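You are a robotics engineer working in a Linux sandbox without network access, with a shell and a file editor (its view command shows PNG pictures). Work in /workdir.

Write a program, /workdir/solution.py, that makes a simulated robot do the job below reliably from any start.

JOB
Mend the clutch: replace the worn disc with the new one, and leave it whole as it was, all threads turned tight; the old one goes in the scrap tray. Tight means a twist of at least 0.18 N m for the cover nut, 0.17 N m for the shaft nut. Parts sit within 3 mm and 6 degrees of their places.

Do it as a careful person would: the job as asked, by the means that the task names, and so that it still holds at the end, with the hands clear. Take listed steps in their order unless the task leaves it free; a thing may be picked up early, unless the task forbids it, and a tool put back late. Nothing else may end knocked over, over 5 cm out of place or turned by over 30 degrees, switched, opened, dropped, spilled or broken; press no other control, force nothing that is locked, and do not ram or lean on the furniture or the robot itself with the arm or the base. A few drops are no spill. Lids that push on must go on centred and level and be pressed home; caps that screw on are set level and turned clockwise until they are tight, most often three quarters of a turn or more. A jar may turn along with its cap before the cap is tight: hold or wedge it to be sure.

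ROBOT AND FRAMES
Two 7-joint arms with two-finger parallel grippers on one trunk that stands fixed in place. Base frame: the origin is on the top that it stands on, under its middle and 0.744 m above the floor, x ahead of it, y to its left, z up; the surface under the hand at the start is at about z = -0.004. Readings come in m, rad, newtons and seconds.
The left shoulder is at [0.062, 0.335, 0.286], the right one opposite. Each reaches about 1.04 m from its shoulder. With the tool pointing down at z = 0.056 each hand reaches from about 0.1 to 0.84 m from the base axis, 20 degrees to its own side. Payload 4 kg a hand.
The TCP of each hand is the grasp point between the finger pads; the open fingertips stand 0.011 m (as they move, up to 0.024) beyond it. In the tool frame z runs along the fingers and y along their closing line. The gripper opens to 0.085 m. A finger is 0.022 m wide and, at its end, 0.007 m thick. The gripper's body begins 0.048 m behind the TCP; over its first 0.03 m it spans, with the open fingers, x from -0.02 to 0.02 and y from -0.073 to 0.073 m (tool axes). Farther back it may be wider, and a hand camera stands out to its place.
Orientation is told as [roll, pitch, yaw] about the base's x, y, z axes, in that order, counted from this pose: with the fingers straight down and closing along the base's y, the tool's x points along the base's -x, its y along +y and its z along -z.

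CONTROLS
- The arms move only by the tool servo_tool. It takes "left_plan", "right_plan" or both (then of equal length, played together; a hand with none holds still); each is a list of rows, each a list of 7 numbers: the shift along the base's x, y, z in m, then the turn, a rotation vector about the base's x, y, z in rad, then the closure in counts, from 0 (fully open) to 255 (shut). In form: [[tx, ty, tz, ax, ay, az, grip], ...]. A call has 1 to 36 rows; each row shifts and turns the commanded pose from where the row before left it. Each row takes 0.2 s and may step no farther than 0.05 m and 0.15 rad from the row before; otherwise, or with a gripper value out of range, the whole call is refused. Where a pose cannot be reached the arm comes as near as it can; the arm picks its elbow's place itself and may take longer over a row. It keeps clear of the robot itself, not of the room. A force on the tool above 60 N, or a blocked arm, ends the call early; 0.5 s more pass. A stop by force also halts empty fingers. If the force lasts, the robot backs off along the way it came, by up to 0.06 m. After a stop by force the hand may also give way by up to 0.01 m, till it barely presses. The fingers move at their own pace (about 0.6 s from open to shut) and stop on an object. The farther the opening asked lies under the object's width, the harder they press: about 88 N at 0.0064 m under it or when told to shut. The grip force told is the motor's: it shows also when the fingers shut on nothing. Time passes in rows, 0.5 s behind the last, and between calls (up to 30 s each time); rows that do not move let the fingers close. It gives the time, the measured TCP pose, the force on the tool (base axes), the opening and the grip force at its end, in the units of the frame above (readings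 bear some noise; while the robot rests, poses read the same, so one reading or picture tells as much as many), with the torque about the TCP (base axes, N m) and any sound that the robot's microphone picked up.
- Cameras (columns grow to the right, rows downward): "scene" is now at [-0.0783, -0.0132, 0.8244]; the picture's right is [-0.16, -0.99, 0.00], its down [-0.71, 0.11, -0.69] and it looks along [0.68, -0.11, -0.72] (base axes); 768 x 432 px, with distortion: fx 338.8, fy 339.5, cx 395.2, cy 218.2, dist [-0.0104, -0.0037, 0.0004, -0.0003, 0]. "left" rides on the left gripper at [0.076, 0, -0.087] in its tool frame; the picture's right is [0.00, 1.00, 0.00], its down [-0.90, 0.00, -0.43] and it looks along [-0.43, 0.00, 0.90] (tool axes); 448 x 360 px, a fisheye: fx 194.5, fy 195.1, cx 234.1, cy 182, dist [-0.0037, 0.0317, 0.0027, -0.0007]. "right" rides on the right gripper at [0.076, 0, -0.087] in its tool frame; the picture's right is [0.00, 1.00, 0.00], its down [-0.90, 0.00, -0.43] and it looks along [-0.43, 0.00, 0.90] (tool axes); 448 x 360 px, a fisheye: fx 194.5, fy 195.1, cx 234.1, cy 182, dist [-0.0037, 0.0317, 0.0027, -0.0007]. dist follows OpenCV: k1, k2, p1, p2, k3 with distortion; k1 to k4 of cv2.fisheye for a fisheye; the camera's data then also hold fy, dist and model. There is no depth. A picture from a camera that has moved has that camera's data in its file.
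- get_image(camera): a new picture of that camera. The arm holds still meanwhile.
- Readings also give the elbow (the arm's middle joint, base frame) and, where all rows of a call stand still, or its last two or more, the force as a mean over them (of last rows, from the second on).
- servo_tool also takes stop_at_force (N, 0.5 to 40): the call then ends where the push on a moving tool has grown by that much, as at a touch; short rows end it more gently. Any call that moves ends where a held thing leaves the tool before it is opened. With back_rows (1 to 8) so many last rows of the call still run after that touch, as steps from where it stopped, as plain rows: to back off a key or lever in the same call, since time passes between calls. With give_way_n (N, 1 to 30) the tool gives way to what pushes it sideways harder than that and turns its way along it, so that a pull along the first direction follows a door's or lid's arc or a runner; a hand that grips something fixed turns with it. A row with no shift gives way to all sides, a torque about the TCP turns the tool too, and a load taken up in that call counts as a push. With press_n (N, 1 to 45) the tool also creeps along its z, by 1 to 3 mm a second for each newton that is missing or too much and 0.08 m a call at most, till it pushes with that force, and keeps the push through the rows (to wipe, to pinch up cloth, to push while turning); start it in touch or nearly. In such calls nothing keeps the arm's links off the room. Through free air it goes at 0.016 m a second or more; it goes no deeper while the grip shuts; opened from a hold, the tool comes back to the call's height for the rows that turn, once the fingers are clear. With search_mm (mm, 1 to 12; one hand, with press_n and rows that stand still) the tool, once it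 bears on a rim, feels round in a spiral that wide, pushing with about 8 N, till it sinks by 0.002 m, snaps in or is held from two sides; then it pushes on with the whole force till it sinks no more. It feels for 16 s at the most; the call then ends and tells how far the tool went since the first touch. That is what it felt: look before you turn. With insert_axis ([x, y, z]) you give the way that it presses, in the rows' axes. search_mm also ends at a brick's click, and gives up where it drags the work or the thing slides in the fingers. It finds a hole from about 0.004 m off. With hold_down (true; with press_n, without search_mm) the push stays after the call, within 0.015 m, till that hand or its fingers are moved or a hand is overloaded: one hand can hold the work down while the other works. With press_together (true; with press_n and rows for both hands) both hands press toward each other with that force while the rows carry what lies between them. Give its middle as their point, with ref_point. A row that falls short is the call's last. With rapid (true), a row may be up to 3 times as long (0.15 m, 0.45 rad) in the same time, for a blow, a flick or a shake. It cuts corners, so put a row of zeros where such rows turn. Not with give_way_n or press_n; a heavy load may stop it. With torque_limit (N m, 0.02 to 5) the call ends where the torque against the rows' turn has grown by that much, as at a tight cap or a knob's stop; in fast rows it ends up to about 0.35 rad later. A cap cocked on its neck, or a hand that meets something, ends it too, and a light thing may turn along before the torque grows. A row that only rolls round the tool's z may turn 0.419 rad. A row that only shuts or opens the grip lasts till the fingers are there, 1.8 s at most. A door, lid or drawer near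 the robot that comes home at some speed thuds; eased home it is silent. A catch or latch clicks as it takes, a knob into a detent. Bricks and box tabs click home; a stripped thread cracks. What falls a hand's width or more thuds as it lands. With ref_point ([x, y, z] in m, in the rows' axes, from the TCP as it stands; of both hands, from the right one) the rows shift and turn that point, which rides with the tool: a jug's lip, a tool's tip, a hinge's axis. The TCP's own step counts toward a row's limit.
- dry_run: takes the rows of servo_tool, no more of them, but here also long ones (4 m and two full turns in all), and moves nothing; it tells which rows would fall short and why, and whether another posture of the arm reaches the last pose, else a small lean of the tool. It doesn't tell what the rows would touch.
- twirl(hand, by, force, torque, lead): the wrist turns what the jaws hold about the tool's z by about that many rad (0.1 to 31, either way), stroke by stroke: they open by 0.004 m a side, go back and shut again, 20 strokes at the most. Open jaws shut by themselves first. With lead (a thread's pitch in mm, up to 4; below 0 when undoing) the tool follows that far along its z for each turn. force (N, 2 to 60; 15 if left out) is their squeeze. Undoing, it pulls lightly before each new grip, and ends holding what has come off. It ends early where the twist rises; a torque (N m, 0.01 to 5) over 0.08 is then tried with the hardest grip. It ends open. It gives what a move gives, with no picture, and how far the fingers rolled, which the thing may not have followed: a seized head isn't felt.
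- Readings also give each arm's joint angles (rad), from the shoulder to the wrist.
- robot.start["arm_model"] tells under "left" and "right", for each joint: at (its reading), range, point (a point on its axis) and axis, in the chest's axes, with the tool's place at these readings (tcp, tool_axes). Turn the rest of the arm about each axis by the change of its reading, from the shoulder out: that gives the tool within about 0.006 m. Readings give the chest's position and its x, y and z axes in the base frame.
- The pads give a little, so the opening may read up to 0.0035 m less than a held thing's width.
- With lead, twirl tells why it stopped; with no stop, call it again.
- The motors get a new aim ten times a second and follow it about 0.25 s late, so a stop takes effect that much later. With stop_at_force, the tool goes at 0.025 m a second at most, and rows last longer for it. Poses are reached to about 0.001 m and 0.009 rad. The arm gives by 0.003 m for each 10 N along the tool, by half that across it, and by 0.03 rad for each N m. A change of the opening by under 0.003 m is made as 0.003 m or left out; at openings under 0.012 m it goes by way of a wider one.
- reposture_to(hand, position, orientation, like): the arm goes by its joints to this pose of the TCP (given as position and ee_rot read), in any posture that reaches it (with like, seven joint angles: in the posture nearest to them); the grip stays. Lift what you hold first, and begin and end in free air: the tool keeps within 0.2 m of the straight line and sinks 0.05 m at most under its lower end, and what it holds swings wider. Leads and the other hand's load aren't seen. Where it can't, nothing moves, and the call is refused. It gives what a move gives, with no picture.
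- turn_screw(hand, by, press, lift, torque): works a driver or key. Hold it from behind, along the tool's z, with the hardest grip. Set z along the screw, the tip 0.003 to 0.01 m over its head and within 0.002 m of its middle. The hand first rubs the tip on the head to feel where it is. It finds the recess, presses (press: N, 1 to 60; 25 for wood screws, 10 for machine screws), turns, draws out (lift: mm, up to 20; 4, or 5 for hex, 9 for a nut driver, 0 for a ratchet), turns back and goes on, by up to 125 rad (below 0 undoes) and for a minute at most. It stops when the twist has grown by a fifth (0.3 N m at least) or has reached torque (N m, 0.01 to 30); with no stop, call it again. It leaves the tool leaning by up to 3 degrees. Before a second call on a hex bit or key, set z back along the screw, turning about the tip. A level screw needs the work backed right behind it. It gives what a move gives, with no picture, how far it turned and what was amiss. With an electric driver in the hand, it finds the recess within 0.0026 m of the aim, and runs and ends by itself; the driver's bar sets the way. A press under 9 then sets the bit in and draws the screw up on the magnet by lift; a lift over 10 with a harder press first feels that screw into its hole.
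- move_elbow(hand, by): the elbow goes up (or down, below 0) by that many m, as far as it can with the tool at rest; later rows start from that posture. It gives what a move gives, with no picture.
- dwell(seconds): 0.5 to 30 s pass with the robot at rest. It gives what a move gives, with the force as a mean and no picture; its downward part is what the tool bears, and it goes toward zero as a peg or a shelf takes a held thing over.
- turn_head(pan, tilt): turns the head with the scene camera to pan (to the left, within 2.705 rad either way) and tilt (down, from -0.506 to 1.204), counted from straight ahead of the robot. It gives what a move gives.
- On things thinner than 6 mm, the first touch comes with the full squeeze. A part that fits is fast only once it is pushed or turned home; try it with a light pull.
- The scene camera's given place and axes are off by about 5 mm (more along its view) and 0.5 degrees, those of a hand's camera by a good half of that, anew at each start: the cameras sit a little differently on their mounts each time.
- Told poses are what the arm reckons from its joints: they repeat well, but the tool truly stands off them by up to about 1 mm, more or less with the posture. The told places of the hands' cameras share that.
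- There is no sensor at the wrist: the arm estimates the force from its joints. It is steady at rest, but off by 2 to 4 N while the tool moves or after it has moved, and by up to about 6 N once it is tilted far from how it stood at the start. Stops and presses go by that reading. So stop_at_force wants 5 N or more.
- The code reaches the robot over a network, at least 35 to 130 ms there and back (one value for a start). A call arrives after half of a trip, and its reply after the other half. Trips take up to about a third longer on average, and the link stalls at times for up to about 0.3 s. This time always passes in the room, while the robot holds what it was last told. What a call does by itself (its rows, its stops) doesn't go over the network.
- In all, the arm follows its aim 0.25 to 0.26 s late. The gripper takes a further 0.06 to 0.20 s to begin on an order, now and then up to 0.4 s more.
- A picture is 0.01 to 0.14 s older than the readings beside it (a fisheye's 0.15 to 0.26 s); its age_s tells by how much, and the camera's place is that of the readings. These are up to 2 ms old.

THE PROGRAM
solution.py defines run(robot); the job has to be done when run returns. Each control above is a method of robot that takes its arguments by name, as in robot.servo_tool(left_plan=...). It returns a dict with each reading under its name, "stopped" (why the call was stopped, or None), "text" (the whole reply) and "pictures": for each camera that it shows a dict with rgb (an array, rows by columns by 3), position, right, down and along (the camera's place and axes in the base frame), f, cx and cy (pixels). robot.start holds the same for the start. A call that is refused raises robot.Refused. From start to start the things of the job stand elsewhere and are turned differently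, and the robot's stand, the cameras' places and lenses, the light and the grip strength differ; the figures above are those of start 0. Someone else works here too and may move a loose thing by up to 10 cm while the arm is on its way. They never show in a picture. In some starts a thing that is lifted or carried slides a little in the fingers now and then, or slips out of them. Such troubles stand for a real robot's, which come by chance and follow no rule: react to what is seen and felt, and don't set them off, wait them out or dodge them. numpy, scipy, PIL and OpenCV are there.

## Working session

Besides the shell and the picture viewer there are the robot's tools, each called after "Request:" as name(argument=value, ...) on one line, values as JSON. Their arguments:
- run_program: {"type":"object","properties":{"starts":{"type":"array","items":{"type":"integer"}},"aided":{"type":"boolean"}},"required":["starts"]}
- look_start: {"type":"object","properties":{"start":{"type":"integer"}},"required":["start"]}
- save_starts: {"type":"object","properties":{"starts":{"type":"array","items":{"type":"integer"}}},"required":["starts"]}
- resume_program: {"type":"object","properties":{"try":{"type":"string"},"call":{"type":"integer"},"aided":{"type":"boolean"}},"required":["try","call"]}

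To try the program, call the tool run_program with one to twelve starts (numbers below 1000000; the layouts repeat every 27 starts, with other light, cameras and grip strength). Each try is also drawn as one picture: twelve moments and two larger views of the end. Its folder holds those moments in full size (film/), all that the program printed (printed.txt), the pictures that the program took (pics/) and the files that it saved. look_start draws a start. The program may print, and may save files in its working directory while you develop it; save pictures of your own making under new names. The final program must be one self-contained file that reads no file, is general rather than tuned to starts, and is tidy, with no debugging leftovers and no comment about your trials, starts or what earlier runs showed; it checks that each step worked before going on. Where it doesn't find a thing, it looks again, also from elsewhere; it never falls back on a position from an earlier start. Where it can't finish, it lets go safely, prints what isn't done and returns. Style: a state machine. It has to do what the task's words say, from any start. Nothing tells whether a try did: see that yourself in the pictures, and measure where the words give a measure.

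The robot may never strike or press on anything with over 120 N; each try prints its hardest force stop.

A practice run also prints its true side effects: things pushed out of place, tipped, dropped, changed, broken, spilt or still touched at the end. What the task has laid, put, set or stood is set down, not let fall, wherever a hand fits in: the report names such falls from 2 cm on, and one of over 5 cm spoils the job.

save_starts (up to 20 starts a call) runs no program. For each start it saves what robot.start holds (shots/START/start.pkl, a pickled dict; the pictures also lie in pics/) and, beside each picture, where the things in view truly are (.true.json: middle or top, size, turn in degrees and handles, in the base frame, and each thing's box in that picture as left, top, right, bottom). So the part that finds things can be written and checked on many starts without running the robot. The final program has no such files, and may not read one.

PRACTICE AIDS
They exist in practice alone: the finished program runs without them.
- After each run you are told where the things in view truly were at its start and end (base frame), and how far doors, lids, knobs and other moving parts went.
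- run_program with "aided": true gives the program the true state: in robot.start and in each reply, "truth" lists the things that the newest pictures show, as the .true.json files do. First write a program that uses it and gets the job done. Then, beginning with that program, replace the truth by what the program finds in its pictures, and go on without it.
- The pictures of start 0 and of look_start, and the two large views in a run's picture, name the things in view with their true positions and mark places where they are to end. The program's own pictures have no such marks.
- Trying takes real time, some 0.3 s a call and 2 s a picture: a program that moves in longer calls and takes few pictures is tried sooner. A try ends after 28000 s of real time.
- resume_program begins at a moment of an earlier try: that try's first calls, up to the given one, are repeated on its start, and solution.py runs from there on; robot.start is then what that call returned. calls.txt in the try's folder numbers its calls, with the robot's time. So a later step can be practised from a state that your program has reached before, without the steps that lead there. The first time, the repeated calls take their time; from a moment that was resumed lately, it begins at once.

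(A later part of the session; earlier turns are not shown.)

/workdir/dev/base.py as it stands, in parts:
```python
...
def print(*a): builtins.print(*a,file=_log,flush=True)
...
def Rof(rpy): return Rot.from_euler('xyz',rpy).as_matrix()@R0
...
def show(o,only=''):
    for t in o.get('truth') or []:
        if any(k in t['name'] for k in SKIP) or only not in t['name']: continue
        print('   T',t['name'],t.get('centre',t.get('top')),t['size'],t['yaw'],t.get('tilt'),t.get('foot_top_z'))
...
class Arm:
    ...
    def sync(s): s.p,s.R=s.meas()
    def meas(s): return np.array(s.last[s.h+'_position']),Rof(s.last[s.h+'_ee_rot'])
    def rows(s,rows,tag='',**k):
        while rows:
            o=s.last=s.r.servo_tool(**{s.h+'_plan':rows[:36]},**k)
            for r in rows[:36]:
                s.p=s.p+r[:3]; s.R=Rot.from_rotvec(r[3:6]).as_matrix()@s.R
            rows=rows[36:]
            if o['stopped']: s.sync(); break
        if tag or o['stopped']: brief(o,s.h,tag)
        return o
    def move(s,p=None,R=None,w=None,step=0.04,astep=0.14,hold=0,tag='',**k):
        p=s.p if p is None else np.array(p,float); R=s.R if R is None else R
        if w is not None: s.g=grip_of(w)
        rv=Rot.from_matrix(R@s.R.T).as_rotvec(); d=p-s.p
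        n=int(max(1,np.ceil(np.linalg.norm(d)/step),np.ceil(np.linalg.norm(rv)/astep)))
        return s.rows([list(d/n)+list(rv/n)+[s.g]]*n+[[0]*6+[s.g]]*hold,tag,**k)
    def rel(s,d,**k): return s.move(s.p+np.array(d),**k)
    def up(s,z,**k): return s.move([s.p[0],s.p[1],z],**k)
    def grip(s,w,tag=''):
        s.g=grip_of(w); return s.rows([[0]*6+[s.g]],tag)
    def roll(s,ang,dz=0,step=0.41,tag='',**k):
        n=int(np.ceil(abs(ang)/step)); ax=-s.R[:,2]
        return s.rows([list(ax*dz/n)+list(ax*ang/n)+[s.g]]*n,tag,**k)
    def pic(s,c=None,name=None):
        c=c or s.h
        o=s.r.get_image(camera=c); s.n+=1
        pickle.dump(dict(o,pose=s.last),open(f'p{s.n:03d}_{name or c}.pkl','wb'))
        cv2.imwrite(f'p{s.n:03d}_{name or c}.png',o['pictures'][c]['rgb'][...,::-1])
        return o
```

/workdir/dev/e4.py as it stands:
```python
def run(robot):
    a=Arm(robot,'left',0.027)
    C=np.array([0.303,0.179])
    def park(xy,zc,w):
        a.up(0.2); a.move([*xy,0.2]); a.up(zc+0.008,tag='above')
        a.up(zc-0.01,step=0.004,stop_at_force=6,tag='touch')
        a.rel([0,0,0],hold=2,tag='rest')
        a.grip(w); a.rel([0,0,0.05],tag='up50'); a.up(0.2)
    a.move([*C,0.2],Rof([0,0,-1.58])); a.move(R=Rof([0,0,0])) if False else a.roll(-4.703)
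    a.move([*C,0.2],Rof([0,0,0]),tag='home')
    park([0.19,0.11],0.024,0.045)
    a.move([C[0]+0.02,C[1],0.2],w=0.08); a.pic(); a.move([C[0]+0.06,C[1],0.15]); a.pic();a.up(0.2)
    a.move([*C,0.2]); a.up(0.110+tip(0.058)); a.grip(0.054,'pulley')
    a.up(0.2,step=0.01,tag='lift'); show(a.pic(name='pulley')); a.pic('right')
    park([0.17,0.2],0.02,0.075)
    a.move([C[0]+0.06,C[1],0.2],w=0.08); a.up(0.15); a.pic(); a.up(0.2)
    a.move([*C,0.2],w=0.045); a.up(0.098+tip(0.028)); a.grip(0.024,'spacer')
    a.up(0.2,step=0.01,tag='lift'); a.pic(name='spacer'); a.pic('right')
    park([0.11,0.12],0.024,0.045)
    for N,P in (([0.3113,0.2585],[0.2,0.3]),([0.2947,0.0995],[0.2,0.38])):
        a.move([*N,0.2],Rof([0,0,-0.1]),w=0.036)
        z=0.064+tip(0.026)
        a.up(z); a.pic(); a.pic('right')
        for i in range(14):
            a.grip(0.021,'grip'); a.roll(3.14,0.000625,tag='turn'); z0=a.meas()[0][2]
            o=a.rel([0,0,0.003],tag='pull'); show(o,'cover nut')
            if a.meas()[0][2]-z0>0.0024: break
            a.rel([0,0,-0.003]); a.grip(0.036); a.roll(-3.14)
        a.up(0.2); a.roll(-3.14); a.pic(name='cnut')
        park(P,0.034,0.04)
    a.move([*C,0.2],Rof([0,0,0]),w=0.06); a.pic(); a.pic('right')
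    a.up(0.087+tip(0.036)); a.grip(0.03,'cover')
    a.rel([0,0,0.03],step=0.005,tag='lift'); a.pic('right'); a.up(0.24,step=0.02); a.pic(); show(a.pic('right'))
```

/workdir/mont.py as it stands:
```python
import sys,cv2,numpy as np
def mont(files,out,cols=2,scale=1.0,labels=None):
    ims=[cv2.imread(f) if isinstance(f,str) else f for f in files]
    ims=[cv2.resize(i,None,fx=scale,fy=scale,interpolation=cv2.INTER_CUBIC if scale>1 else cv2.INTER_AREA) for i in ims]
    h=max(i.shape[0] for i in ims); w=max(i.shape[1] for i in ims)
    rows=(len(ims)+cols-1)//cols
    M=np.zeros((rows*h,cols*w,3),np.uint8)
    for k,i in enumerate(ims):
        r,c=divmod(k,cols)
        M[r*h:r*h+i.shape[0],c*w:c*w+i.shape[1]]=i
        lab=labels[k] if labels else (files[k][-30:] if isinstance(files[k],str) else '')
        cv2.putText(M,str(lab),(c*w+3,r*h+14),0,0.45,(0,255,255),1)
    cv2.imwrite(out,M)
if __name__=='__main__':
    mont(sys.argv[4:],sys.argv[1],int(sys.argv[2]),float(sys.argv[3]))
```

View /workdir/runs/007_start7/film.png

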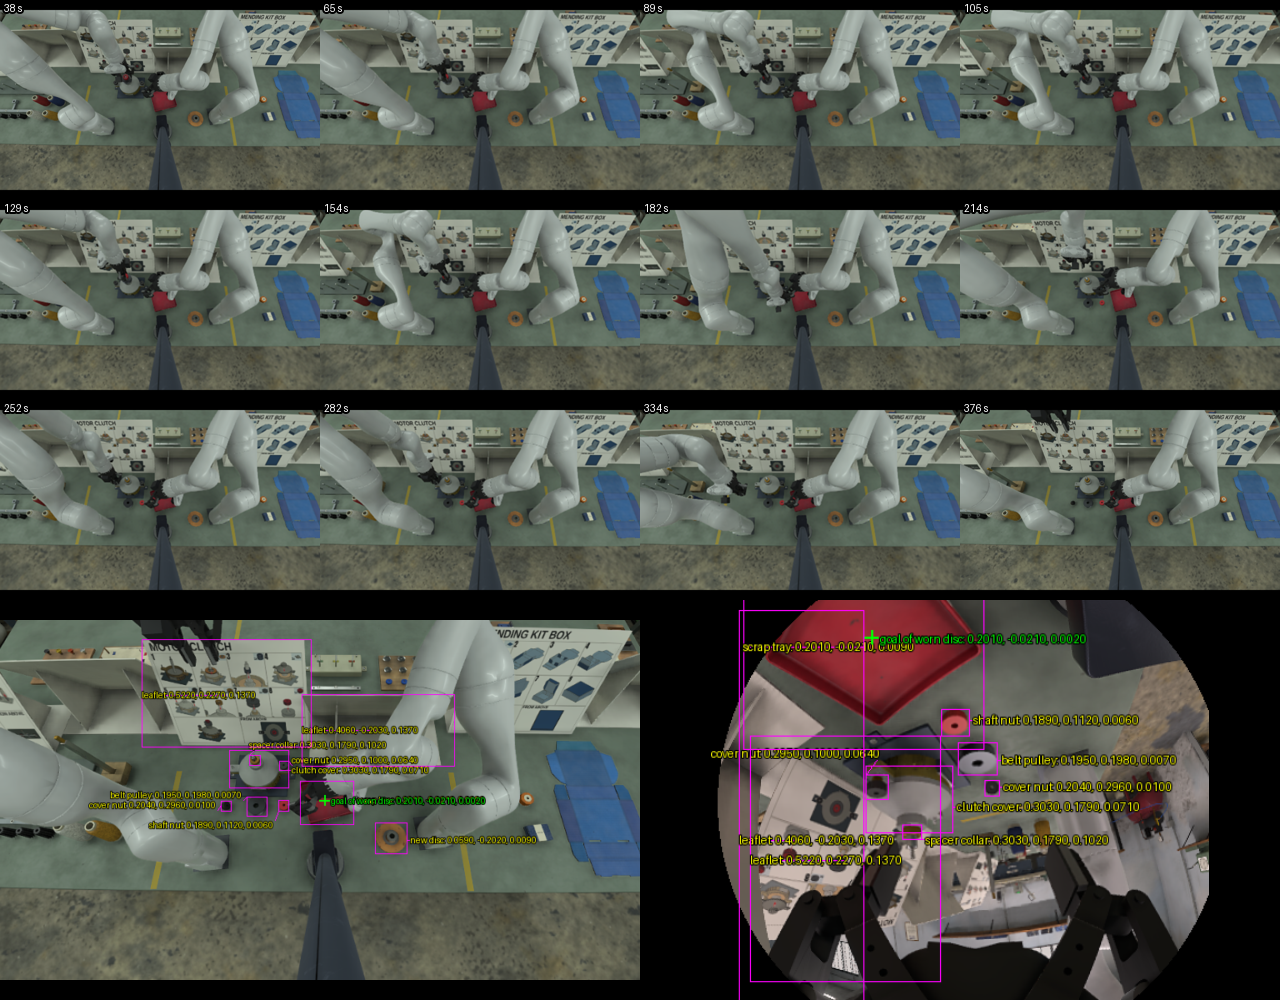

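```bash
cd /workdir; python3 - <<'E'
s=open('dev/e4.py').read()
s=s.replace("    C=np.array([0.303,0.179])\n","    C=np.array([0.303,0.179])\n    r=Arm(robot,'right'); r.move([0.18,-0.05,0.25]); r.move([0.2,-0.3,0.35],Rof([0,0,0]))\n")
s=s.replace("a.pic('right')","pass").replace("show(pass)","pass")
s=s.replace("[0.11,0.12]","[0.22,0.27]").replace("[0.2,0.3]","[0.27,0.34]").replace("[0.2,0.38]","[0.22,0.38]")
s=s.replace("a.grip(0.021,'grip'); a.roll(3.14,0.000625,tag='turn')","a.grip(0.021); a.roll(3.14,0.0005)").replace("o=a.rel([0,0,0.003],tag='pull'); show(o,'cover nut')","o=a.rel([0,0,0.003])")
s=s.replace("a.up(0.2); a.roll(-3.14)","print('strokes',i+1); a.up(0.2); a.roll(-3.14)")
s+='''    a.move([0.33,0.42,0.24]); a.up(0.07,tag='above'); a.up(0.04,step=0.004,stop_at_force=6,tag='touch'); a.grip(0.06); a.up(0.2)
    a.move([C[0]+0.02,C[1],0.2],w=0.085); show(a.pic(name='open')); a.move([C[0]+0.06,C[1],0.17]); a.pic(); a.move([C[0]-0.06,C[1],0.17]); a.pic()
    a.move([C[0]-0.06,C[1],0.12],Rof([0,-0.5,0])); a.pic()
'''
open('dev/e4.py','w').write(s)
s=open('dev/base.py').read()
s=s.replace("            if o['stopped']: s.sync(); break\n","            if o['stopped']: s.sync(); break\n            if np.linalg.norm(s.p-s.meas()[0])>0.006: print('SHORT',s.p,o['text']); s.sync()\n")
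open('dev/base.py','w').write(s)
E
cat dev/base.py dev/e4.py > solution.py
```

```text
(no output)
```

Request:
resume_program(try="006_start7", call=81, aided=true)

```text
start 7: the program ran to its end; ended at 513 s after 228 calls; force stops 0; side effects: none; picture: runs/008_start7/film.png
truly, at the start (base frame, m): new disc middle [0.059, -0.202, 0.009], turned 127.0 degrees; clutch cover middle [0.303, 0.179, 0.071], turned -96.0 degrees; belt pulley middle [0.303, 0.179, 0.117], turned -96.0 degrees; cover nut middle [0.311, 0.259, 0.065], turned -84.0 degrees; cover nut middle [0.295, 0.1, 0.064], turned -96.0 degrees; shaft nut middle [0.303, 0.179, 0.135], turned -96.0 degrees; scrap tray top [0.201, -0.021, 0.002], turned -80.0 degrees; leaflet middle [0.522, 0.227, 0.137], turned -96.0 degrees; leaflet middle [0.406, -0.203, 0.137], turned 84.0 degrees; scrap tray middle [0.201, -0.021, 0.009], turned -80.0 degrees
truly, at the end (base frame, m): new disc middle [0.059, -0.202, 0.009], turned 127.0 degrees; clutch spring middle [0.303, 0.179, 0.065], turned -96.0 degrees; clutch cover middle [0.331, 0.42, 0.023], turned -96.0 degrees; spacer collar middle [0.212, 0.268, 0.004], turned -122.0 degrees; belt pulley middle [0.174, 0.206, 0.007], turned -97.0 degrees; cover nut middle [0.272, 0.34, 0.009], turned 95.0 degrees; cover nut middle [0.24, 0.363, 0.011], turned -136.0 degrees; shaft nut middle [0.19, 0.111, 0.006], turned 89.0 degrees; worn disc middle [0.303, 0.179, 0.045], turned -96.0 degrees; scrap tray top [0.201, -0.021, 0.002], turned -80.0 degrees; scrap tray middle [0.201, -0.021, 0.009], turned -80.0 degrees; leaflet middle [0.522, 0.227, 0.137], turned -96.0 degrees; leaflet middle [0.406, -0.203, 0.137], turned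 84.0 degrees; overlock cone middle [0.237, 0.618, 0.049], turned -96.0 degrees
```

```bash
cd /workdir; cut -c1-220 runs/008_start7/log.txt | grep -vE "^(rest|up50)"; ls runs/008_start7/p0*.png
```

```text
SHORT [ 0.18 -0.05  0.25] time_s: 164.6
left_position: [0.3029, 0.179, 0.1852]
left_ee_rot: [0.002, -0.004, -1.58]
left_force: [1.3, -0.2, -0.5]
left_torque: [0.06, 0.26, -0.06]
left_opening: 0.0319
left_finger_force: 40.2
left_joint angles: [2.698, -0.192, 2.08, 2.204, 0.222, 0.85, -2.32]
left_elbow: [0.1342, 0.3492, 0.7]
right_position: [0.2237, 0.0463, 0.1709]
right_ee_rot: [0.0, -0.746, 0.997]
right_force: [0.3, 0.3, 0.3]
right_torque: [-0.05, -0.09, -0.02]
right_opening: 0.0851
right_finger_force: 0.1
right_joint angles: [0.367, 0.813, -1.503, 2.529, 1.913, 1.211, 1.019]
right_elbow: [0.345, -0.232, 0.58]
right hand out of reach, approached as far as the arm can: row 1 (row 1: joint 4 at its end (1 is at the shoulder); short by 0.025 m and 0.0 rad)
right joints allow a turn about the tool's z of: [4.189, -2.094]
chest position: [-0.0001, 0.0001, 0.2856]
chest axes: [[1.0, 0.0, 0.0], [0.0, 1.0, 0.0], [0.0, 0.0, 1.0]]
head pan, tilt: [-0.098, 1.208]
home [0.3036, 0.1793, 0.2] [-0.003, 0.002, -0.002] F [1.5, -0.8, -1.0] T [0.05, 0.27, 0.02] w 0.0319 40.6 q7 1.169 e [0.4279, 0.4609, 0.4429] 173.2
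above [0.1902, 0.1106, 0.0318] [-0.003, 0.002, 0.0] F [-0.2, 0.2, 0.2] T [-0.05, 0.04, -0.01] w 0.0319 40.4 q7 2.758 e [0.1429, 0.1382, 0.651] 181.6
touch [0.1906, 0.1105, 0.0247] [-0.003, 0.002, -0.002] F [0.1, -0.5, -0.1] T [0.08, 0.04, -0.09] w 0.0319 40.5 q7 2.704 e [0.1579, 0.1351, 0.646] stopped in row 4 (left hand): the force on the tool changed by as much as 
pulley [0.303, 0.1786, 0.1291] [-0.003, 0.002, -0.002] F [1.5, 0.3, -0.4] T [-0.02, 0.17, -0.07] w 0.0576 24.2 q7 2.885 e [0.1241, 0.2351, 0.6908] 196.5
lift [0.303, 0.1788, 0.1997] [-0.003, 0.0, -0.002] F [0.4, 0.8, -0.8] T [0.03, 0.18, -0.03] w 0.0576 24.0 q7 2.69 e [0.0849, 0.2949, 0.7039] 198.7
   T new disc [0.059, -0.202, 0.009] [0.094, 0.094, 0.022] 127.0 0 [-0.002, 0.02]
   T clutch cover [0.303, 0.179, 0.071] [0.182, 0.124, 0.05] -96.0 0 [0.046, 0.096]
   T spacer collar [0.303, 0.179, 0.102] [0.028, 0.028, 0.012] -96.0 0 [0.096, 0.108]
   T belt pulley [0.303, 0.179, 0.188] [0.058, 0.058, 0.018] -96.0 0 [0.179, 0.197]
   T cover nut [0.311, 0.259, 0.065] [0.026, 0.026, 0.021] -84.0 0 [0.054, 0.075]
   T cover nut [0.295, 0.1, 0.064] [0.026, 0.026, 0.021] -96.0 0 [0.053, 0.074]
   T shaft nut [0.19, 0.111, 0.006] [0.032, 0.032, 0.016] 89.0 0 [-0.002, 0.014]
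   T scrap tray [0.201, -0.021, 0.002] [0.13, 0.126] -80.0 None None
   T scrap tray [0.201, -0.021, 0.009] [0.141, 0.138, 0.021] -80.0 0 [-0.002, 0.02]
SHORT [0.17  0.2   0.028] time_s: 202.7
left_position: [0.1701, 0.2006, 0.151]
left_ee_rot: [-0.003, 0.002, 0.0]
left_force: [1.5, 0.4, -0.9]
left_torque: [-0.01, 0.3, -0.02]
left_opening: 0.0576
left_finger_force: 24.1
left_joint angles: [0.939, -0.066, 0.082, 2.532, 0.003, 0.675, 2.281]
left_elbow: [0.048, 0.3549, 0.7061]
left hand out of reach, approached as far as the arm can: row 2 (row 2: joint 4 at its end (1 is at the shoulder); short by 0.02 m and 0.0 rad)
right_position: [0.1997, -0.2992, 0.3508]
right_ee_rot: [0.004, -0.003, 0.003]
right_force: [0.0, -0.5, 0.5]
right_torque: [0.12, -0.01, -0.02]
right_opening: 0.0851
right_finger_force: 0.1
right_joint angles: [-0.922, 0.871, -2.58, 2.009, 0.447, 1.887, 1.457]
right_elbow: [0.2402, -0.595, 0.5589]
left joints allow a turn about the tool's z of: [0.698, -5.411]
chest position: [-0.0001, 0.0001, 0.2856]
chest axes: [[1.0, 0.0, 0.0], [0.0, 1.0, 0.0], [0.0, 0.0, 1.0]]
head pan, tilt: [-0.098, 1.208]
above [0.1701, 0.2006, 0.151] [-0.003, 0.002, 0.0] F [1.5, 0.4, -0.9] T [-0.01, 0.3, -0.02] w 0.0576 24.1 q7 2.281 e [0.048, 0.3549, 0.7061] 202.7
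SHORT [0.1701 0.2006 0.01  ] time_s: 205.0
left_position: [0.1714, 0.1991, 0.1354]
left_ee_rot: [-0.002, 0.007, 0.0]
left_force: [1.0, 1.1, -0.3]
left_torque: [-0.05, 0.14, -0.08]
left_opening: 0.0576
left_finger_force: 24.5
left_joint angles: [-0.497, 0.286, -1.552, 2.531, 0.468, 0.661, 1.709]
left_elbow: [0.154, 0.3941, 0.6909]
left hand out of reach, approached as far as the arm can: row 5 (row 5: joint 4 at its end (1 is at the shoulder); short by 0.005 m and 0.0 rad)
right_position: [0.1997, -0.2992, 0.3508]
right_ee_rot: [0.004, -0.003, 0.003]
right_force: [0.0, -0.6, 0.4]
right_torque: [0.11, 0.0, -0.02]
right_opening: 0.0851
right_finger_force: 0.1
right_joint angles: [-0.922, 0.873, -2.581, 2.011, 0.447, 1.887, 1.457]
right_elbow: [0.2402, -0.595, 0.5589]
left joints allow a turn about the tool's z of: [2.443, -5.236]
chest position: [-0.0001, 0.0001, 0.2856]
chest axes: [[1.0, 0.0, 0.0], [0.0, 1.0, 0.0], [0.0, 0.0, 1.0]]
head pan, tilt: [-0.098, 1.208]
touch [0.1714, 0.1991, 0.1354] [-0.002, 0.007, 0.0] F [1.0, 1.1, -0.3] T [-0.05, 0.14, -0.08] w 0.0576 24.5 q7 1.709 e [0.154, 0.3941, 0.6909] 205.0
spacer [0.3019, 0.1793, 0.1225] [-0.002, 0.007, 0.0] F [0.2, -1.1, 0.0] T [0.14, 0.15, 0.05] w 0.0275 30.2 q7 1.733 e [0.2722, 0.4141, 0.6391] 218.3
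lift [0.302, 0.179, 0.2012] [-0.002, 0.007, 0.0] F [2.6, 0.3, -0.4] T [0.06, 0.46, -0.05] w 0.0275 29.7 q7 1.92 e [0.216, 0.4419, 0.6608] 220.6
SHORT [0.22  0.27  0.032] time_s: 224.8
left_position: [0.2208, 0.2706, 0.134]
left_ee_rot: [0.004, 0.01, 0.0]
left_force: [0.7, -0.9, -1.5]
left_torque: [0.25, 0.1, -0.04]
left_opening: 0.0275
left_finger_force: 29.8
left_joint angles: [-0.955, 0.367, -1.578, 2.527, 0.574, 0.714, 2.058]
left_elbow: [0.1341, 0.455, 0.6811]
left hand out of reach, approached as far as the arm can: row 3 (row 3: joint 4 at its end (1 is at the shoulder); short by 0.035 m and 0.0 rad)
right_position: [0.1997, -0.2992, 0.3508]
right_ee_rot: [0.004, -0.003, 0.003]
right_force: [0.1, -0.6, 0.4]
right_torque: [0.1, 0.0, -0.02]
right_opening: 0.0851
right_finger_force: 0.2
right_joint angles: [-0.922, 0.871, -2.58, 2.009, 0.447, 1.887, 1.457]
right_elbow: [0.2399, -0.595, 0.559]
left joints allow a turn about the tool's z of: [1.92, -5.76]
chest position: [-0.0001, 0.0001, 0.2856]
chest axes: [[1.0, 0.0, 0.0], [0.0, 1.0, 0.0], [0.0, 0.0, 1.0]]
head pan, tilt: [-0.098, 1.208]
above [0.2208, 0.2706, 0.134] [0.004, 0.01, 0.0] F [0.7, -0.9, -1.5] T [0.25, 0.1, -0.04] w 0.0275 29.8 q7 2.058 e [0.1341, 0.455, 0.6811] 224.8
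SHORT [0.2208 0.2706 0.014 ] time_s: 225.9
left_position: [0.2217, 0.2695, 0.1314]
left_ee_rot: [0.004, 0.012, 0.0]
left_force: [0.5, -1.4, -1.3]
left_torque: [0.17, 0.07, 0.01]
left_opening: 0.0275
left_finger_force: 29.9
left_joint angles: [-0.916, 0.368, -1.539, 2.531, 0.586, 0.7, 2.046]
left_elbow: [0.139, 0.4521, 0.6809]
left hand out of reach, approached as far as the arm can: row 2 (row 2: joint 4 at its end (1 is at the shoulder); short by 0.005 m and 0.0 rad)
right_position: [0.1997, -0.2992, 0.3508]
right_ee_rot: [0.004, -0.003, 0.003]
right_force: [0.0, -0.6, 0.5]
right_torque: [0.11, 0.0, -0.01]
right_opening: 0.0851
right_finger_force: 0.0
right_joint angles: [-0.922, 0.871, -2.581, 2.009, 0.447, 1.887, 1.457]
right_elbow: [0.2399, -0.595, 0.559]
left joints allow a turn about the tool's z of: [1.92, -5.76]
chest position: [-0.0001, 0.0001, 0.2856]
chest axes: [[1.0, 0.0, 0.0], [0.0, 1.0, 0.0], [0.0, 0.0, 1.0]]
head pan, tilt: [-0.098, 1.208]
touch [0.2217, 0.2695, 0.1314] [0.004, 0.012, 0.0] F [0.5, -1.4, -1.3] T [0.17, 0.07, 0.01] w 0.0275 29.9 q7 2.046 e [0.139, 0.4521, 0.6809] 225.9
strokes 10
SHORT [0.27  0.34  0.042] time_s: 340.9
left_position: [0.2723, 0.3402, 0.1056]
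left_ee_rot: [-0.003, 0.009, -0.107]
left_force: [1.5, -2.7, 0.2]
left_torque: [0.32, 0.36, -0.09]
left_opening: 0.0255
left_finger_force: 40.9
left_joint angles: [2.475, -0.22, 2.548, 2.525, 0.276, 0.457, 3.081]
left_elbow: [0.14, 0.3711, 0.6972]
left hand out of reach, approached as far as the arm can: row 3 (row 3: joint 4, 7 at its end (1 is at the shoulder); short by 0.02 m and 0.0 rad)
right_position: [0.1997, -0.2992, 0.3508]
right_ee_rot: [0.004, -0.003, 0.003]
right_force: [0.8, -0.9, 1.7]
right_torque: [0.15, 0.09, -0.03]
right_opening: 0.0851
right_finger_force: 0.0
right_joint angles: [-0.922, 0.873, -2.581, 2.009, 0.447, 1.887, 1.457]
right_elbow: [0.2399, -0.595, 0.559]
left joints allow a turn about the tool's z of: [0.0, -6.283]
chest position: [-0.0001, 0.0001, 0.2856]
chest axes: [[1.0, 0.0, 0.0], [0.0, 1.0, 0.0], [0.0, 0.0, 1.0]]
head pan, tilt: [-0.098, 1.208]
above [0.2723, 0.3402, 0.1056] [-0.003, 0.009, -0.107] F [1.5, -2.7, 0.2] T [0.32, 0.36, -0.09] w 0.0255 40.9 q7 3.081 e [0.14, 0.3711, 0.6972] 340.9
SHORT [0.2723 0.3402 0.024 ] time_s: 341.9
left_position: [0.2734, 0.3398, 0.1023]
left_ee_rot: [-0.003, 0.009, -0.107]
left_force: [1.8, -1.1, -1.4]
left_torque: [0.14, 0.35, 0.13]
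left_opening: 0.0255
left_finger_force: 41.3
left_joint angles: [2.491, -0.234, 2.559, 2.527, 0.298, 0.445, 3.058]
left_elbow: [0.145, 0.3741, 0.6961]
left hand out of reach, approached as far as the arm can: row 2 (row 2: joint 4, 7 at its end (1 is at the shoulder); short by 0.005 m and 0.0 rad)
right_position: [0.1997, -0.2991, 0.3508]
right_ee_rot: [0.004, -0.003, 0.003]
right_force: [0.8, -0.9, 1.6]
right_torque: [0.14, 0.09, -0.02]
right_opening: 0.0851
right_finger_force: 0.0
right_joint angles: [-0.922, 0.873, -2.581, 2.009, 0.447, 1.887, 1.457]
right_elbow: [0.2399, -0.595, 0.559]
left joints allow a turn about the tool's z of: [0.0, -6.283]
chest position: [-0.0001, 0.0001, 0.2856]
chest axes: [[1.0, 0.0, 0.0], [0.0, 1.0, 0.0], [0.0, 0.0, 1.0]]
head pan, tilt: [-0.098, 1.208]
touch [0.2734, 0.3398, 0.1023] [-0.003, 0.009, -0.107] F [1.8, -1.1, -1.4] T [0.14, 0.35, 0.13] w 0.0255 41.3 q7 3.058 e [0.145, 0.3741, 0.6961] 341.9
strokes 13
SHORT [0.22  0.38  0.042] time_s: 483.1
left_position: [0.2198, 0.3801, 0.1439]
left_ee_rot: [0.005, -0.005, -0.091]
left_force: [1.7, -0.8, 0.0]
left_torque: [0.18, 0.36, 0.02]
left_opening: 0.026
left_finger_force: 41.6
left_joint angles: [-1.459, 0.813, -1.936, 2.531, 0.85, 1.145, 2.175]
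left_elbow: [0.0802, 0.6312, 0.579]
left hand out of reach, approached as far as the arm can: row 2 (row 2: joint 4 at its end (1 is at the shoulder); short by 0.019 m and 0.0 rad)
right_position: [0.1997, -0.2992, 0.3508]
right_ee_rot: [0.004, -0.003, 0.003]
right_force: [1.1, -1.3, 0.8]
right_torque: [0.26, 0.15, 0.03]
right_opening: 0.0851
right_finger_force: 0.1
right_joint angles: [-0.92, 0.873, -2.581, 2.011, 0.447, 1.887, 1.456]
right_elbow: [0.2399, -0.595, 0.559]
left joints allow a turn about the tool's z of: [1.047, -6.283]
chest position: [-0.0001, 0.0001, 0.2856]
chest axes: [[1.0, 0.0, 0.0], [0.0, 1.0, 0.0], [0.0, 0.0, 1.0]]
head pan, tilt: [-0.098, 1.208]
above [0.2198, 0.3801, 0.1439] [0.005, -0.005, -0.091] F [1.7, -0.8, 0.0] T [0.18, 0.36, 0.02] w 0.026 41.6 q7 2.175 e [0.0802, 0.6312, 0.579] 483.1
SHORT [0.2198 0.3801 0.024 ] time_s: 485.3
left_position: [0.2213, 0.3813, 0.1401]
left_ee_rot: [0.002, 0.0, -0.094]
left_force: [0.7, -0.5, 0.2]
left_torque: [0.0, 0.19, 0.11]
left_opening: 0.026
left_finger_force: 40.8
left_joint angles: [-1.691, 0.391, -1.684, 2.529, 0.592, 0.75, 2.777]
left_elbow: [0.0289, 0.4821, 0.677]
left hand out of reach, approached as far as the arm can: row 2 (row 2: joint 4 at its end (1 is at the shoulder); short by 0.005 m and 0.0 rad)
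right_position: [0.1997, -0.2992, 0.3508]
right_ee_rot: [0.004, -0.003, 0.003]
right_force: [1.2, -1.4, 0.6]
right_torque: [0.25, 0.15, 0.03]
right_opening: 0.0851
right_finger_force: 0.1
right_joint angles: [-0.92, 0.873, -2.581, 2.009, 0.447, 1.887, 1.456]
right_elbow: [0.2399, -0.595, 0.559]
left joints allow a turn about the tool's z of: [1.047, -6.283]
chest position: [-0.0001, 0.0001, 0.2856]
chest axes: [[1.0, 0.0, 0.0], [0.0, 1.0, 0.0], [0.0, 0.0, 1.0]]
head pan, tilt: [-0.098, 1.208]
touch [0.2213, 0.3813, 0.1401] [0.002, 0.0, -0.094] F [0.7, -0.5, 0.2] T [0.0, 0.19, 0.11] w 0.026 40.8 q7 2.777 e [0.0289, 0.4821, 0.677] 485.3
cover [0.3015, 0.1792, 0.1105] [0.0, -0.002, 0.0] F [0.9, 2.2, 2.2] T [-0.53, 0.37, -0.07] w 0.0436 62.9 q7 3.058 e [0.126, 0.1999, 0.6809] 494.6
lift [0.3021, 0.179, 0.1405] [0.002, -0.002, 0.0] F [0.1, 0.2, -4.9] T [-0.03, 0.1, -0.03] w 0.0436 62.7 q7 2.965 e [0.1032, 0.22, 0.69] 496.4
above [0.3294, 0.4198, 0.0703] [0.002, -0.002, 0.0] F [1.9, 0.1, -2.2] T [0.12, 0.3, 0.01] w 0.0436 62.8 q7 2.386 e [0.1779, 0.566, 0.614] 502.5
touch [0.3301, 0.4201, 0.0623] [0.002, -0.002, 0.0] F [1.4, -1.4, -2.3] T [0.26, 0.23, 0.14] w 0.0436 62.9 q7 2.356 e [0.1861, 0.5669, 0.6101] stopped in row 4 (left hand): the force on the tool changed by as much as was
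   T new disc [0.059, -0.202, 0.009] [0.094, 0.094, 0.022] 127.0 0 [-0.002, 0.02]
   T clutch spring [0.303, 0.179, 0.065] [0.026, 0.026, 0.018] -96.0 0 [0.056, 0.074]
   T clutch cover [0.331, 0.42, 0.023] [0.182, 0.124, 0.05] -96.0 0 [-0.002, 0.048]
   T spacer collar [0.212, 0.268, 0.004] [0.028, 0.028, 0.012] -122.0 0 [-0.002, 0.01]
   T belt pulley [0.174, 0.206, 0.007] [0.058, 0.058, 0.018] -97.0 0 [-0.002, 0.016]
   T cover nut [0.272, 0.34, 0.009] [0.026, 0.026, 0.021] 95.0 0 [-0.002, 0.019]
   T cover nut [0.24, 0.363, 0.011] [0.026, 0.026, 0.021] -136.0 90 [-0.007, 0.03]
   T shaft nut [0.19, 0.111, 0.006] [0.032, 0.032, 0.016] 89.0 0 [-0.002, 0.014]
   T worn disc [0.303, 0.179, 0.045] [0.094, 0.094, 0.022] -96.0 0 [0.034, 0.056]
   T scrap tray [0.201, -0.021, 0.002] [0.13, 0.126] -80.0 None None
   T scrap tray [0.201, -0.021, 0.009] [0.141, 0.138, 0.021] -80.0 0 [-0.002, 0.02]
SHORT [0.243 0.179 0.12 ] time_s: 512.7
left_position: [0.2419, 0.1786, 0.1418]
left_ee_rot: [-0.002, -0.284, 0.0]
left_force: [-0.5, 0.4, 0.0]
left_torque: [-0.1, 0.05, -0.03]
left_opening: 0.0847
left_finger_force: 0.0
left_joint angles: [-0.017, 0.117, -1.075, 2.532, 0.744, 0.527, 1.449]
left_elbow: [0.1029, 0.3389, 0.704]
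left hand out of reach, approached as far as the arm can: row 3 (row 3: joint 4 at its end (1 is at the shoulder); short by 0.009 m and 0.087 rad)
right_position: [0.1997, -0.2992, 0.3509]
right_ee_rot: [0.004, -0.003, 0.003]
right_force: [1.1, -0.8, 0.6]
right_torque: [0.15, 0.19, 0.04]
right_opening: 0.0851
right_finger_force: 0.0
right_joint angles: [-0.92, 0.873, -2.581, 2.009, 0.447, 1.887, 1.456]
right_elbow: [0.2399, -0.595, 0.559]
left joints allow a turn about the tool's z of: [2.618, -4.538]
chest position: [-0.0001, 0.0001, 0.2856]
chest axes: [[1.0, 0.0, 0.0], [0.0, 1.0, 0.0], [0.0, 0.0, 1.0]]
head pan, tilt: [-0.098, 1.208]
runs/008_start7/p001_left.png
runs/008_start7/p002_left.png
runs/008_start7/p003_pulley.png
runs/008_start7/p004_left.png
runs/008_start7/p005_spacer.png
runs/008_start7/p006_left.png
runs/008_start7/p007_cnut.png
runs/008_start7/p008_left.png
runs/008_start7/p009_cnut.png
runs/008_start7/p010_left.png
runs/008_start7/p011_left.png
runs/008_start7/p012_open.png
runs/008_start7/p013_left.png
runs/008_start7/p014_left.png
runs/008_start7/p015_left.png
```

```bash
cd /workdir; P=runs/008_start7; python3 - <<'E'
import cv2
from mont import mont
P='runs/008_start7/'
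fs=['p002_left','p003_pulley','p004_left','p005_spacer','p007_cnut','p010_left','p011_left','p012_open','p013_left','p014_left','p015_left','p006_left']
ims=[cv2.imread(P+f+'.png')[70:300,120:350] for f in fs]
ims=[cv2.convertScaleAbs(i,alpha=1.5) for i in ims]
mont(ims,'v/a.png',4,2.0,labels=fs)
E
```

```text
(no output)
```

View /workdir/v/a.png

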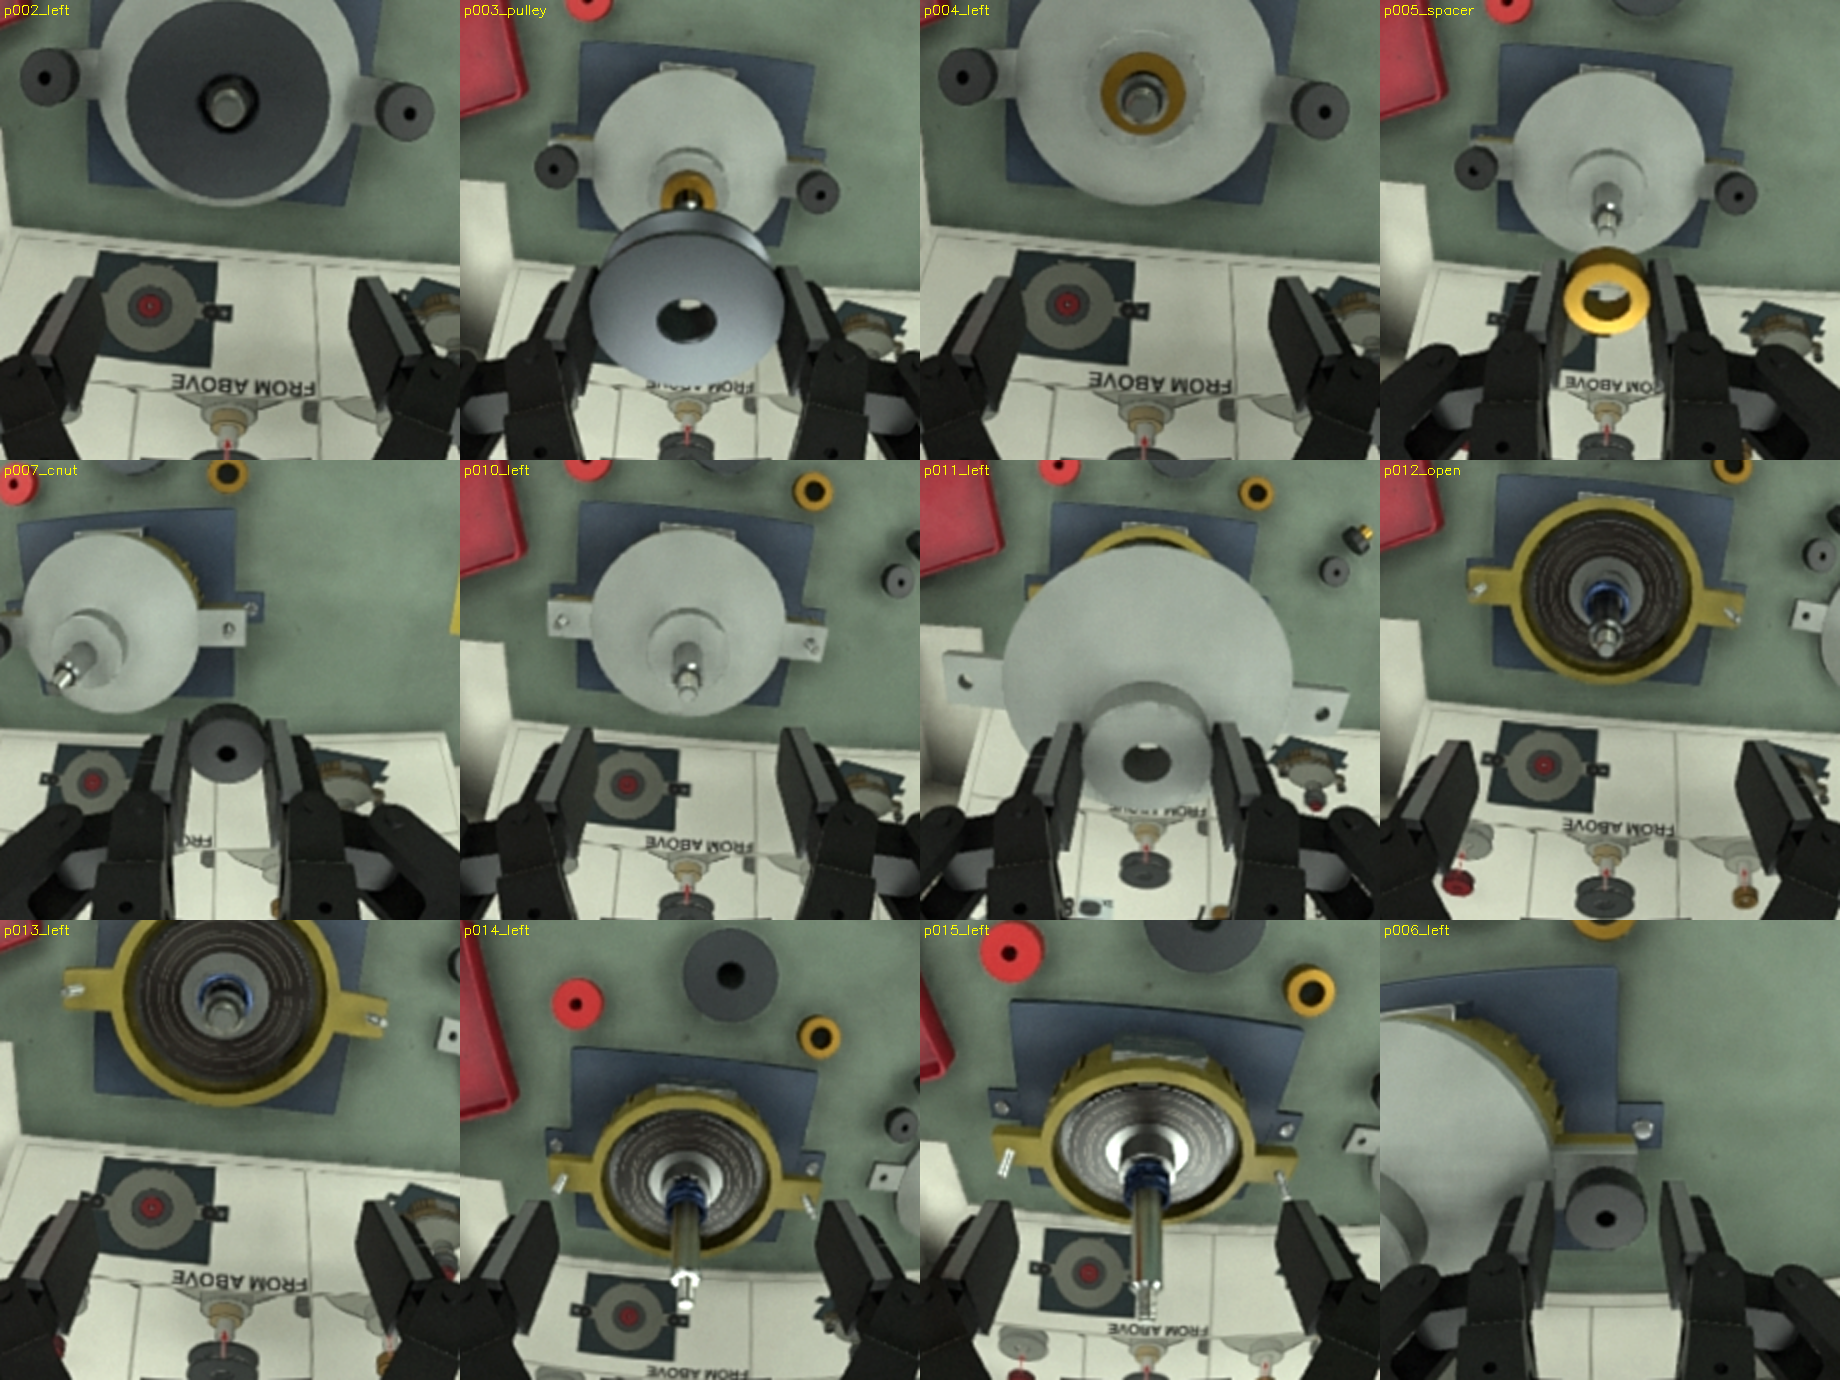

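```bash
cd /workdir; cat > dev/geo.py <<'E'
import numpy as np, cv2, json, pickle
def project(cam,P):
    P=np.asarray(P,float); d=P-np.array(cam['position'])
    x,y,z=d@np.array(cam['right']),d@np.array(cam['down']),d@np.array(cam['along'])
    k=cam['dist']
    if cam['model']=='fisheye':
        r=np.hypot(x,y); t=np.arctan2(r,z); t2=t*t
        s=t*(1+t2*(k[0]+t2*(k[1]+t2*(k[2]+t2*k[3]))))/np.maximum(r,1e-9)
        u,v=x*s,y*s
    else:
        a,b=x/z,y/z; r2=a*a+b*b; s=1+r2*(k[0]+r2*(k[1]+r2*k[4]))
        u=a*s+2*k[2]*a*b+k[3]*(r2+2*a*a); v=b*s+k[2]*(r2+2*b*b)+2*k[3]*a*b
    return np.stack([cam['cx']+cam['f']*u,cam['cy']+cam['fy']*v],-1)
def ray(cam,uv):
    uv=np.asarray(uv,float); a=(uv[...,0]-cam['cx'])/cam['f']; b=(uv[...,1]-cam['cy'])/cam['fy']; k=cam['dist']
    if cam['model']=='fisheye':
        r=np.hypot(a,b); t=r.copy()
        for _ in range(8):
            t2=t*t; t=r/(1+t2*(k[0]+t2*(k[1]+t2*(k[2]+t2*k[3]))))
        s=np.sin(t)/np.maximum(r,1e-9); x,y,z=a*s,b*s,np.cos(t)
    else:
        x,y=a.copy(),b.copy()
        for _ in range(5):
            r2=x*x+y*y; s=1+r2*(k[0]+r2*k[1]); x,y=a/s,b/s
        z=np.ones_like(x)
    d=x[...,None]*np.array(cam['right'])+y[...,None]*np.array(cam['down'])+z[...,None]*np.array(cam['along'])
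    return d/np.linalg.norm(d,axis=-1,keepdims=True)
def onz(cam,uv,z):
    d=ray(cam,uv); c=np.array(cam['position']); return c+d*((z-c[2])/d[...,2])[...,None]
E
cat > t1.py <<'E'
import sys; sys.path.insert(0,'dev')
from geo import *
for s in range(27):
    d=pickle.load(open(f'shots/{s}/start.pkl','rb'))
    print(s,np.round(d['left_joint angles'],1),np.round(d['right_joint angles'],1),d['pictures']['left']['f'],d['pictures']['left']['model'],d['pictures']['left']['rgb'].shape,d['pictures']['scene']['f'],d['pictures']['scene']['position'])
d=pickle.load(open('shots/14/start.pkl','rb')); c=d['pictures']['scene']
im=cv2.resize(c['rgb'][170:350,200:620,::-1],None,fx=4,fy=4,interpolation=cv2.INTER_CUBIC)
for ctr,yaw,(w,dp,h) in (([0.466,-0.342],86,(0.413,0.189,0.261)),([0.531,0.101],-92,(0.413,0.189,0.261))):
    a=np.radians(yaw); ex=np.array([np.cos(a),np.sin(a),0]); ey=np.array([-np.sin(a),np.cos(a),0])
    for f,z,col in ((-.5,0,(0,0,255)),(.5,0,(255,0,0)),(0,h,(0,255,0)),(.1,h,(0,255,255)),(.2,h,(255,0,255))):
        P=np.array([[*ctr,-0.008+z]])+ey*f*dp+ex*np.array([[-.5],[.5]])*w
        uv=(project(c,P)-[200,170]+.5)*4
        cv2.line(im,tuple(uv[0].astype(int)),tuple(uv[1].astype(int)),col,1)
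cv2.imwrite('v/a.png',im)
E
python3 t1.py
```

```text
0 [ 0.4  0.4 -0.3  1.2  0.1  1.6  2.5] [ 2.  -0.6  1.3  1.5  0.6  1.7  2.6] 194.5 fisheye (360, 448, 3) 338.8 [-0.0783 -0.0132  0.8244]
1 [ 0.2  0.6 -0.5  1.1  0.3  1.5  2.5] [-0.8  0.6 -1.5  1.5  0.6  1.6  2.5] 194.5 fisheye (360, 448, 3) 302.5 [-0.0814 -0.0147  0.8202]
2 [ 0.3  0.4 -0.4  1.2  0.1  1.5  2.5] [-0.7  0.1  0.2  1.5 -0.   1.6 -2.2] 194.5 fisheye (360, 448, 3) 309.2 [-0.0702 -0.0026  0.8386]
3 [ 0.8  0.2  0.2  1.3 -0.   1.7  2.5] [ 2.1 -0.7  1.1  1.8  0.6  1.7  2.1] 194.5 fisheye (360, 448, 3) 300.6 [-0.0864 -0.029   0.819 ]
4 [ 0.7  0.2  0.   1.4 -0.   1.6  2.5] [ 1.6 -0.3  0.9  1.6  0.2  1.7  2.4] 194.5 fisheye (360, 448, 3) 347.2 [-0.0758 -0.0116  0.8283]
5 [ 0.6  0.2 -0.   1.4  0.   1.6  2.5] [ 0.5 -0.1  0.1  1.6  0.   1.6  2.7] 194.5 fisheye (360, 448, 3) 319.2 [-0.076   0.0013  0.8266]
6 [ 0.4  0.2 -0.3  1.4  0.1  1.5  2.4] [-0.8  0.6 -1.5  1.6  0.6  1.5  2.5] 194.5 fisheye (360, 448, 3) 379.5 [-0.0765  0.0042  0.8259]
7 [ 2.  -0.6  1.1  1.6  0.5  1.7  2.3] [ 0.6  0.2 -0.1  1.3  0.   1.7  2.4] 194.5 fisheye (360, 448, 3) 320.5 [-0.1037 -0.0054  0.7962]
8 [ 0.3  0.4 -0.4  1.2  0.1  1.5  2.4] [ 2.1 -0.6  1.2  1.6  0.6  1.7  2.2] 194.5 fisheye (360, 448, 3) 297.4 [-0.0766 -0.0135  0.8274]
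9 [ 0.4  0.2 -0.4  1.5  0.1  1.5  2.4] [-0.5  0.4 -1.   1.4  0.3  1.5  2.7] 194.5 fisheye (360, 448, 3) 355.3 [-0.0762  0.002   0.8263]
10 [ 0.6  0.4 -0.1  1.   0.   1.7  2.5] [-0.8  0.6 -1.5  1.5  0.6  1.6  2.5] 194.5 fisheye (360, 448, 3) 299.8 [-0.0766  0.0086  0.8264]
11 [ 0.4  0.2 -0.4  1.4  0.1  1.5  2.4] [-0.8  0.1  0.1  1.6 -0.   1.5 -2.2] 194.5 fisheye (360, 448, 3) 379.2 [-0.0752 -0.0039  0.8281]
12 [ 0.3  0.4 -0.4  1.4  0.2  1.4  2.5] [ 1.5 -0.2  0.8  1.7  0.2  1.7  2.5] 194.5 fisheye (360, 448, 3) 343.4 [-0.0763 -0.0097  0.8271]
13 [ 0.6  0.2 -0.1  1.4  0.   1.6  2.4] [-0.5  0.4 -0.9  1.4  0.3  1.5  2.7] 194.5 fisheye (360, 448, 3) 347.7 [-0.0761 -0.0084  0.8272]
14 [ 0.2  0.6 -0.5  1.1  0.3  1.5  2.5] [ 2.  -0.5  1.2  1.7  0.5  1.6  2.3] 194.5 fisheye (360, 448, 3) 360.3 [-0.0761 -0.0112  0.8277]
15 [ 0.6  0.4 -0.1  1.   0.   1.7  2.5] [ 2.  -0.6  1.1  1.6  0.5  1.8  2.3] 194.5 fisheye (360, 448, 3) 344.1 [-0.0753 -0.0134  0.8298]
16 [ 0.4  0.2 -0.3  1.4  0.1  1.5  2.4] [-0.9  0.6 -1.6  1.5  0.6  1.6  2.5] 194.5 fisheye (360, 448, 3) 311.8 [-0.076  -0.0106  0.8279]
17 [ 0.2  0.6 -0.5  1.1  0.3  1.5  2.5] [ 1.4 -0.2  0.8  1.7  0.1  1.6  2.5] 194.5 fisheye (360, 448, 3) 336.7 [-0.078  -0.015   0.8255]
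18 [ 0.7  0.2  0.1  1.3 -0.   1.6  2.5] [-0.8  0.6 -1.5  1.4  0.6  1.7  2.5] 194.5 fisheye (360, 448, 3) 376.0 [-0.0768 -0.0044  0.8255]
19 [ 0.6  0.4 -0.1  1.   0.   1.7  2.5] [-0.5  0.4 -0.9  1.5  0.3  1.4  2.7] 194.5 fisheye (360, 448, 3) 366.1 [-0.0747 -0.0103  0.83  ]
20 [ 0.5  0.4 -0.2  1.   0.1  1.7  2.5] [ 0.7  0.4  1.3  1.6 -0.4  1.5 -2.5] 194.5 fisheye (360, 448, 3) 338.0 [-0.0773 -0.0128  0.826 ]
21 [ 1.4 -0.4  0.9  1.7  0.3  1.7  2.6] [ 0.9  0.4 -0.   1.1  0.   1.6  2.2] 194.5 fisheye (360, 448, 3) 342.8 [-0.1     0.015   0.8003]
22 [ 0.8  0.2  0.1  1.2 -0.   1.7  2.5] [-0.8  0.6 -1.5  1.5  0.6  1.6  2.5] 194.5 fisheye (360, 448, 3) 293.0 [-0.0729  0.0132  0.8345]
23 [ 0.1  0.4 -0.7  1.4  0.2  1.4  2.4] [-0.8  0.1  0.1  1.4 -0.   1.6 -2.2] 194.5 fisheye (360, 448, 3) 297.3 [-0.0818  0.007   0.8181]
24 [ 0.4  0.6 -0.3  0.9  0.2  1.6  2.5] [ 1.8 -0.5  1.   1.6  0.5  1.8  2.4] 194.5 fisheye (360, 448, 3) 307.8 [-0.0763 -0.011   0.8273]
25 [-0.1  0.2  0.5  1.4 -0.1  1.6 -2.5] [ 0.9  0.5  0.   1.1 -0.   1.6  2.2] 194.5 fisheye (360, 448, 3) 346.6 [-0.0994  0.0206  0.8022]
26 [ 0.5  0.2 -0.3  1.5  0.1  1.4  2.4] [-0.8  0.6 -1.5  1.6  0.6  1.5  2.5] 194.5 fisheye (360, 448, 3) 355.6 [-0.0699 -0.0124  0.8416]
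```

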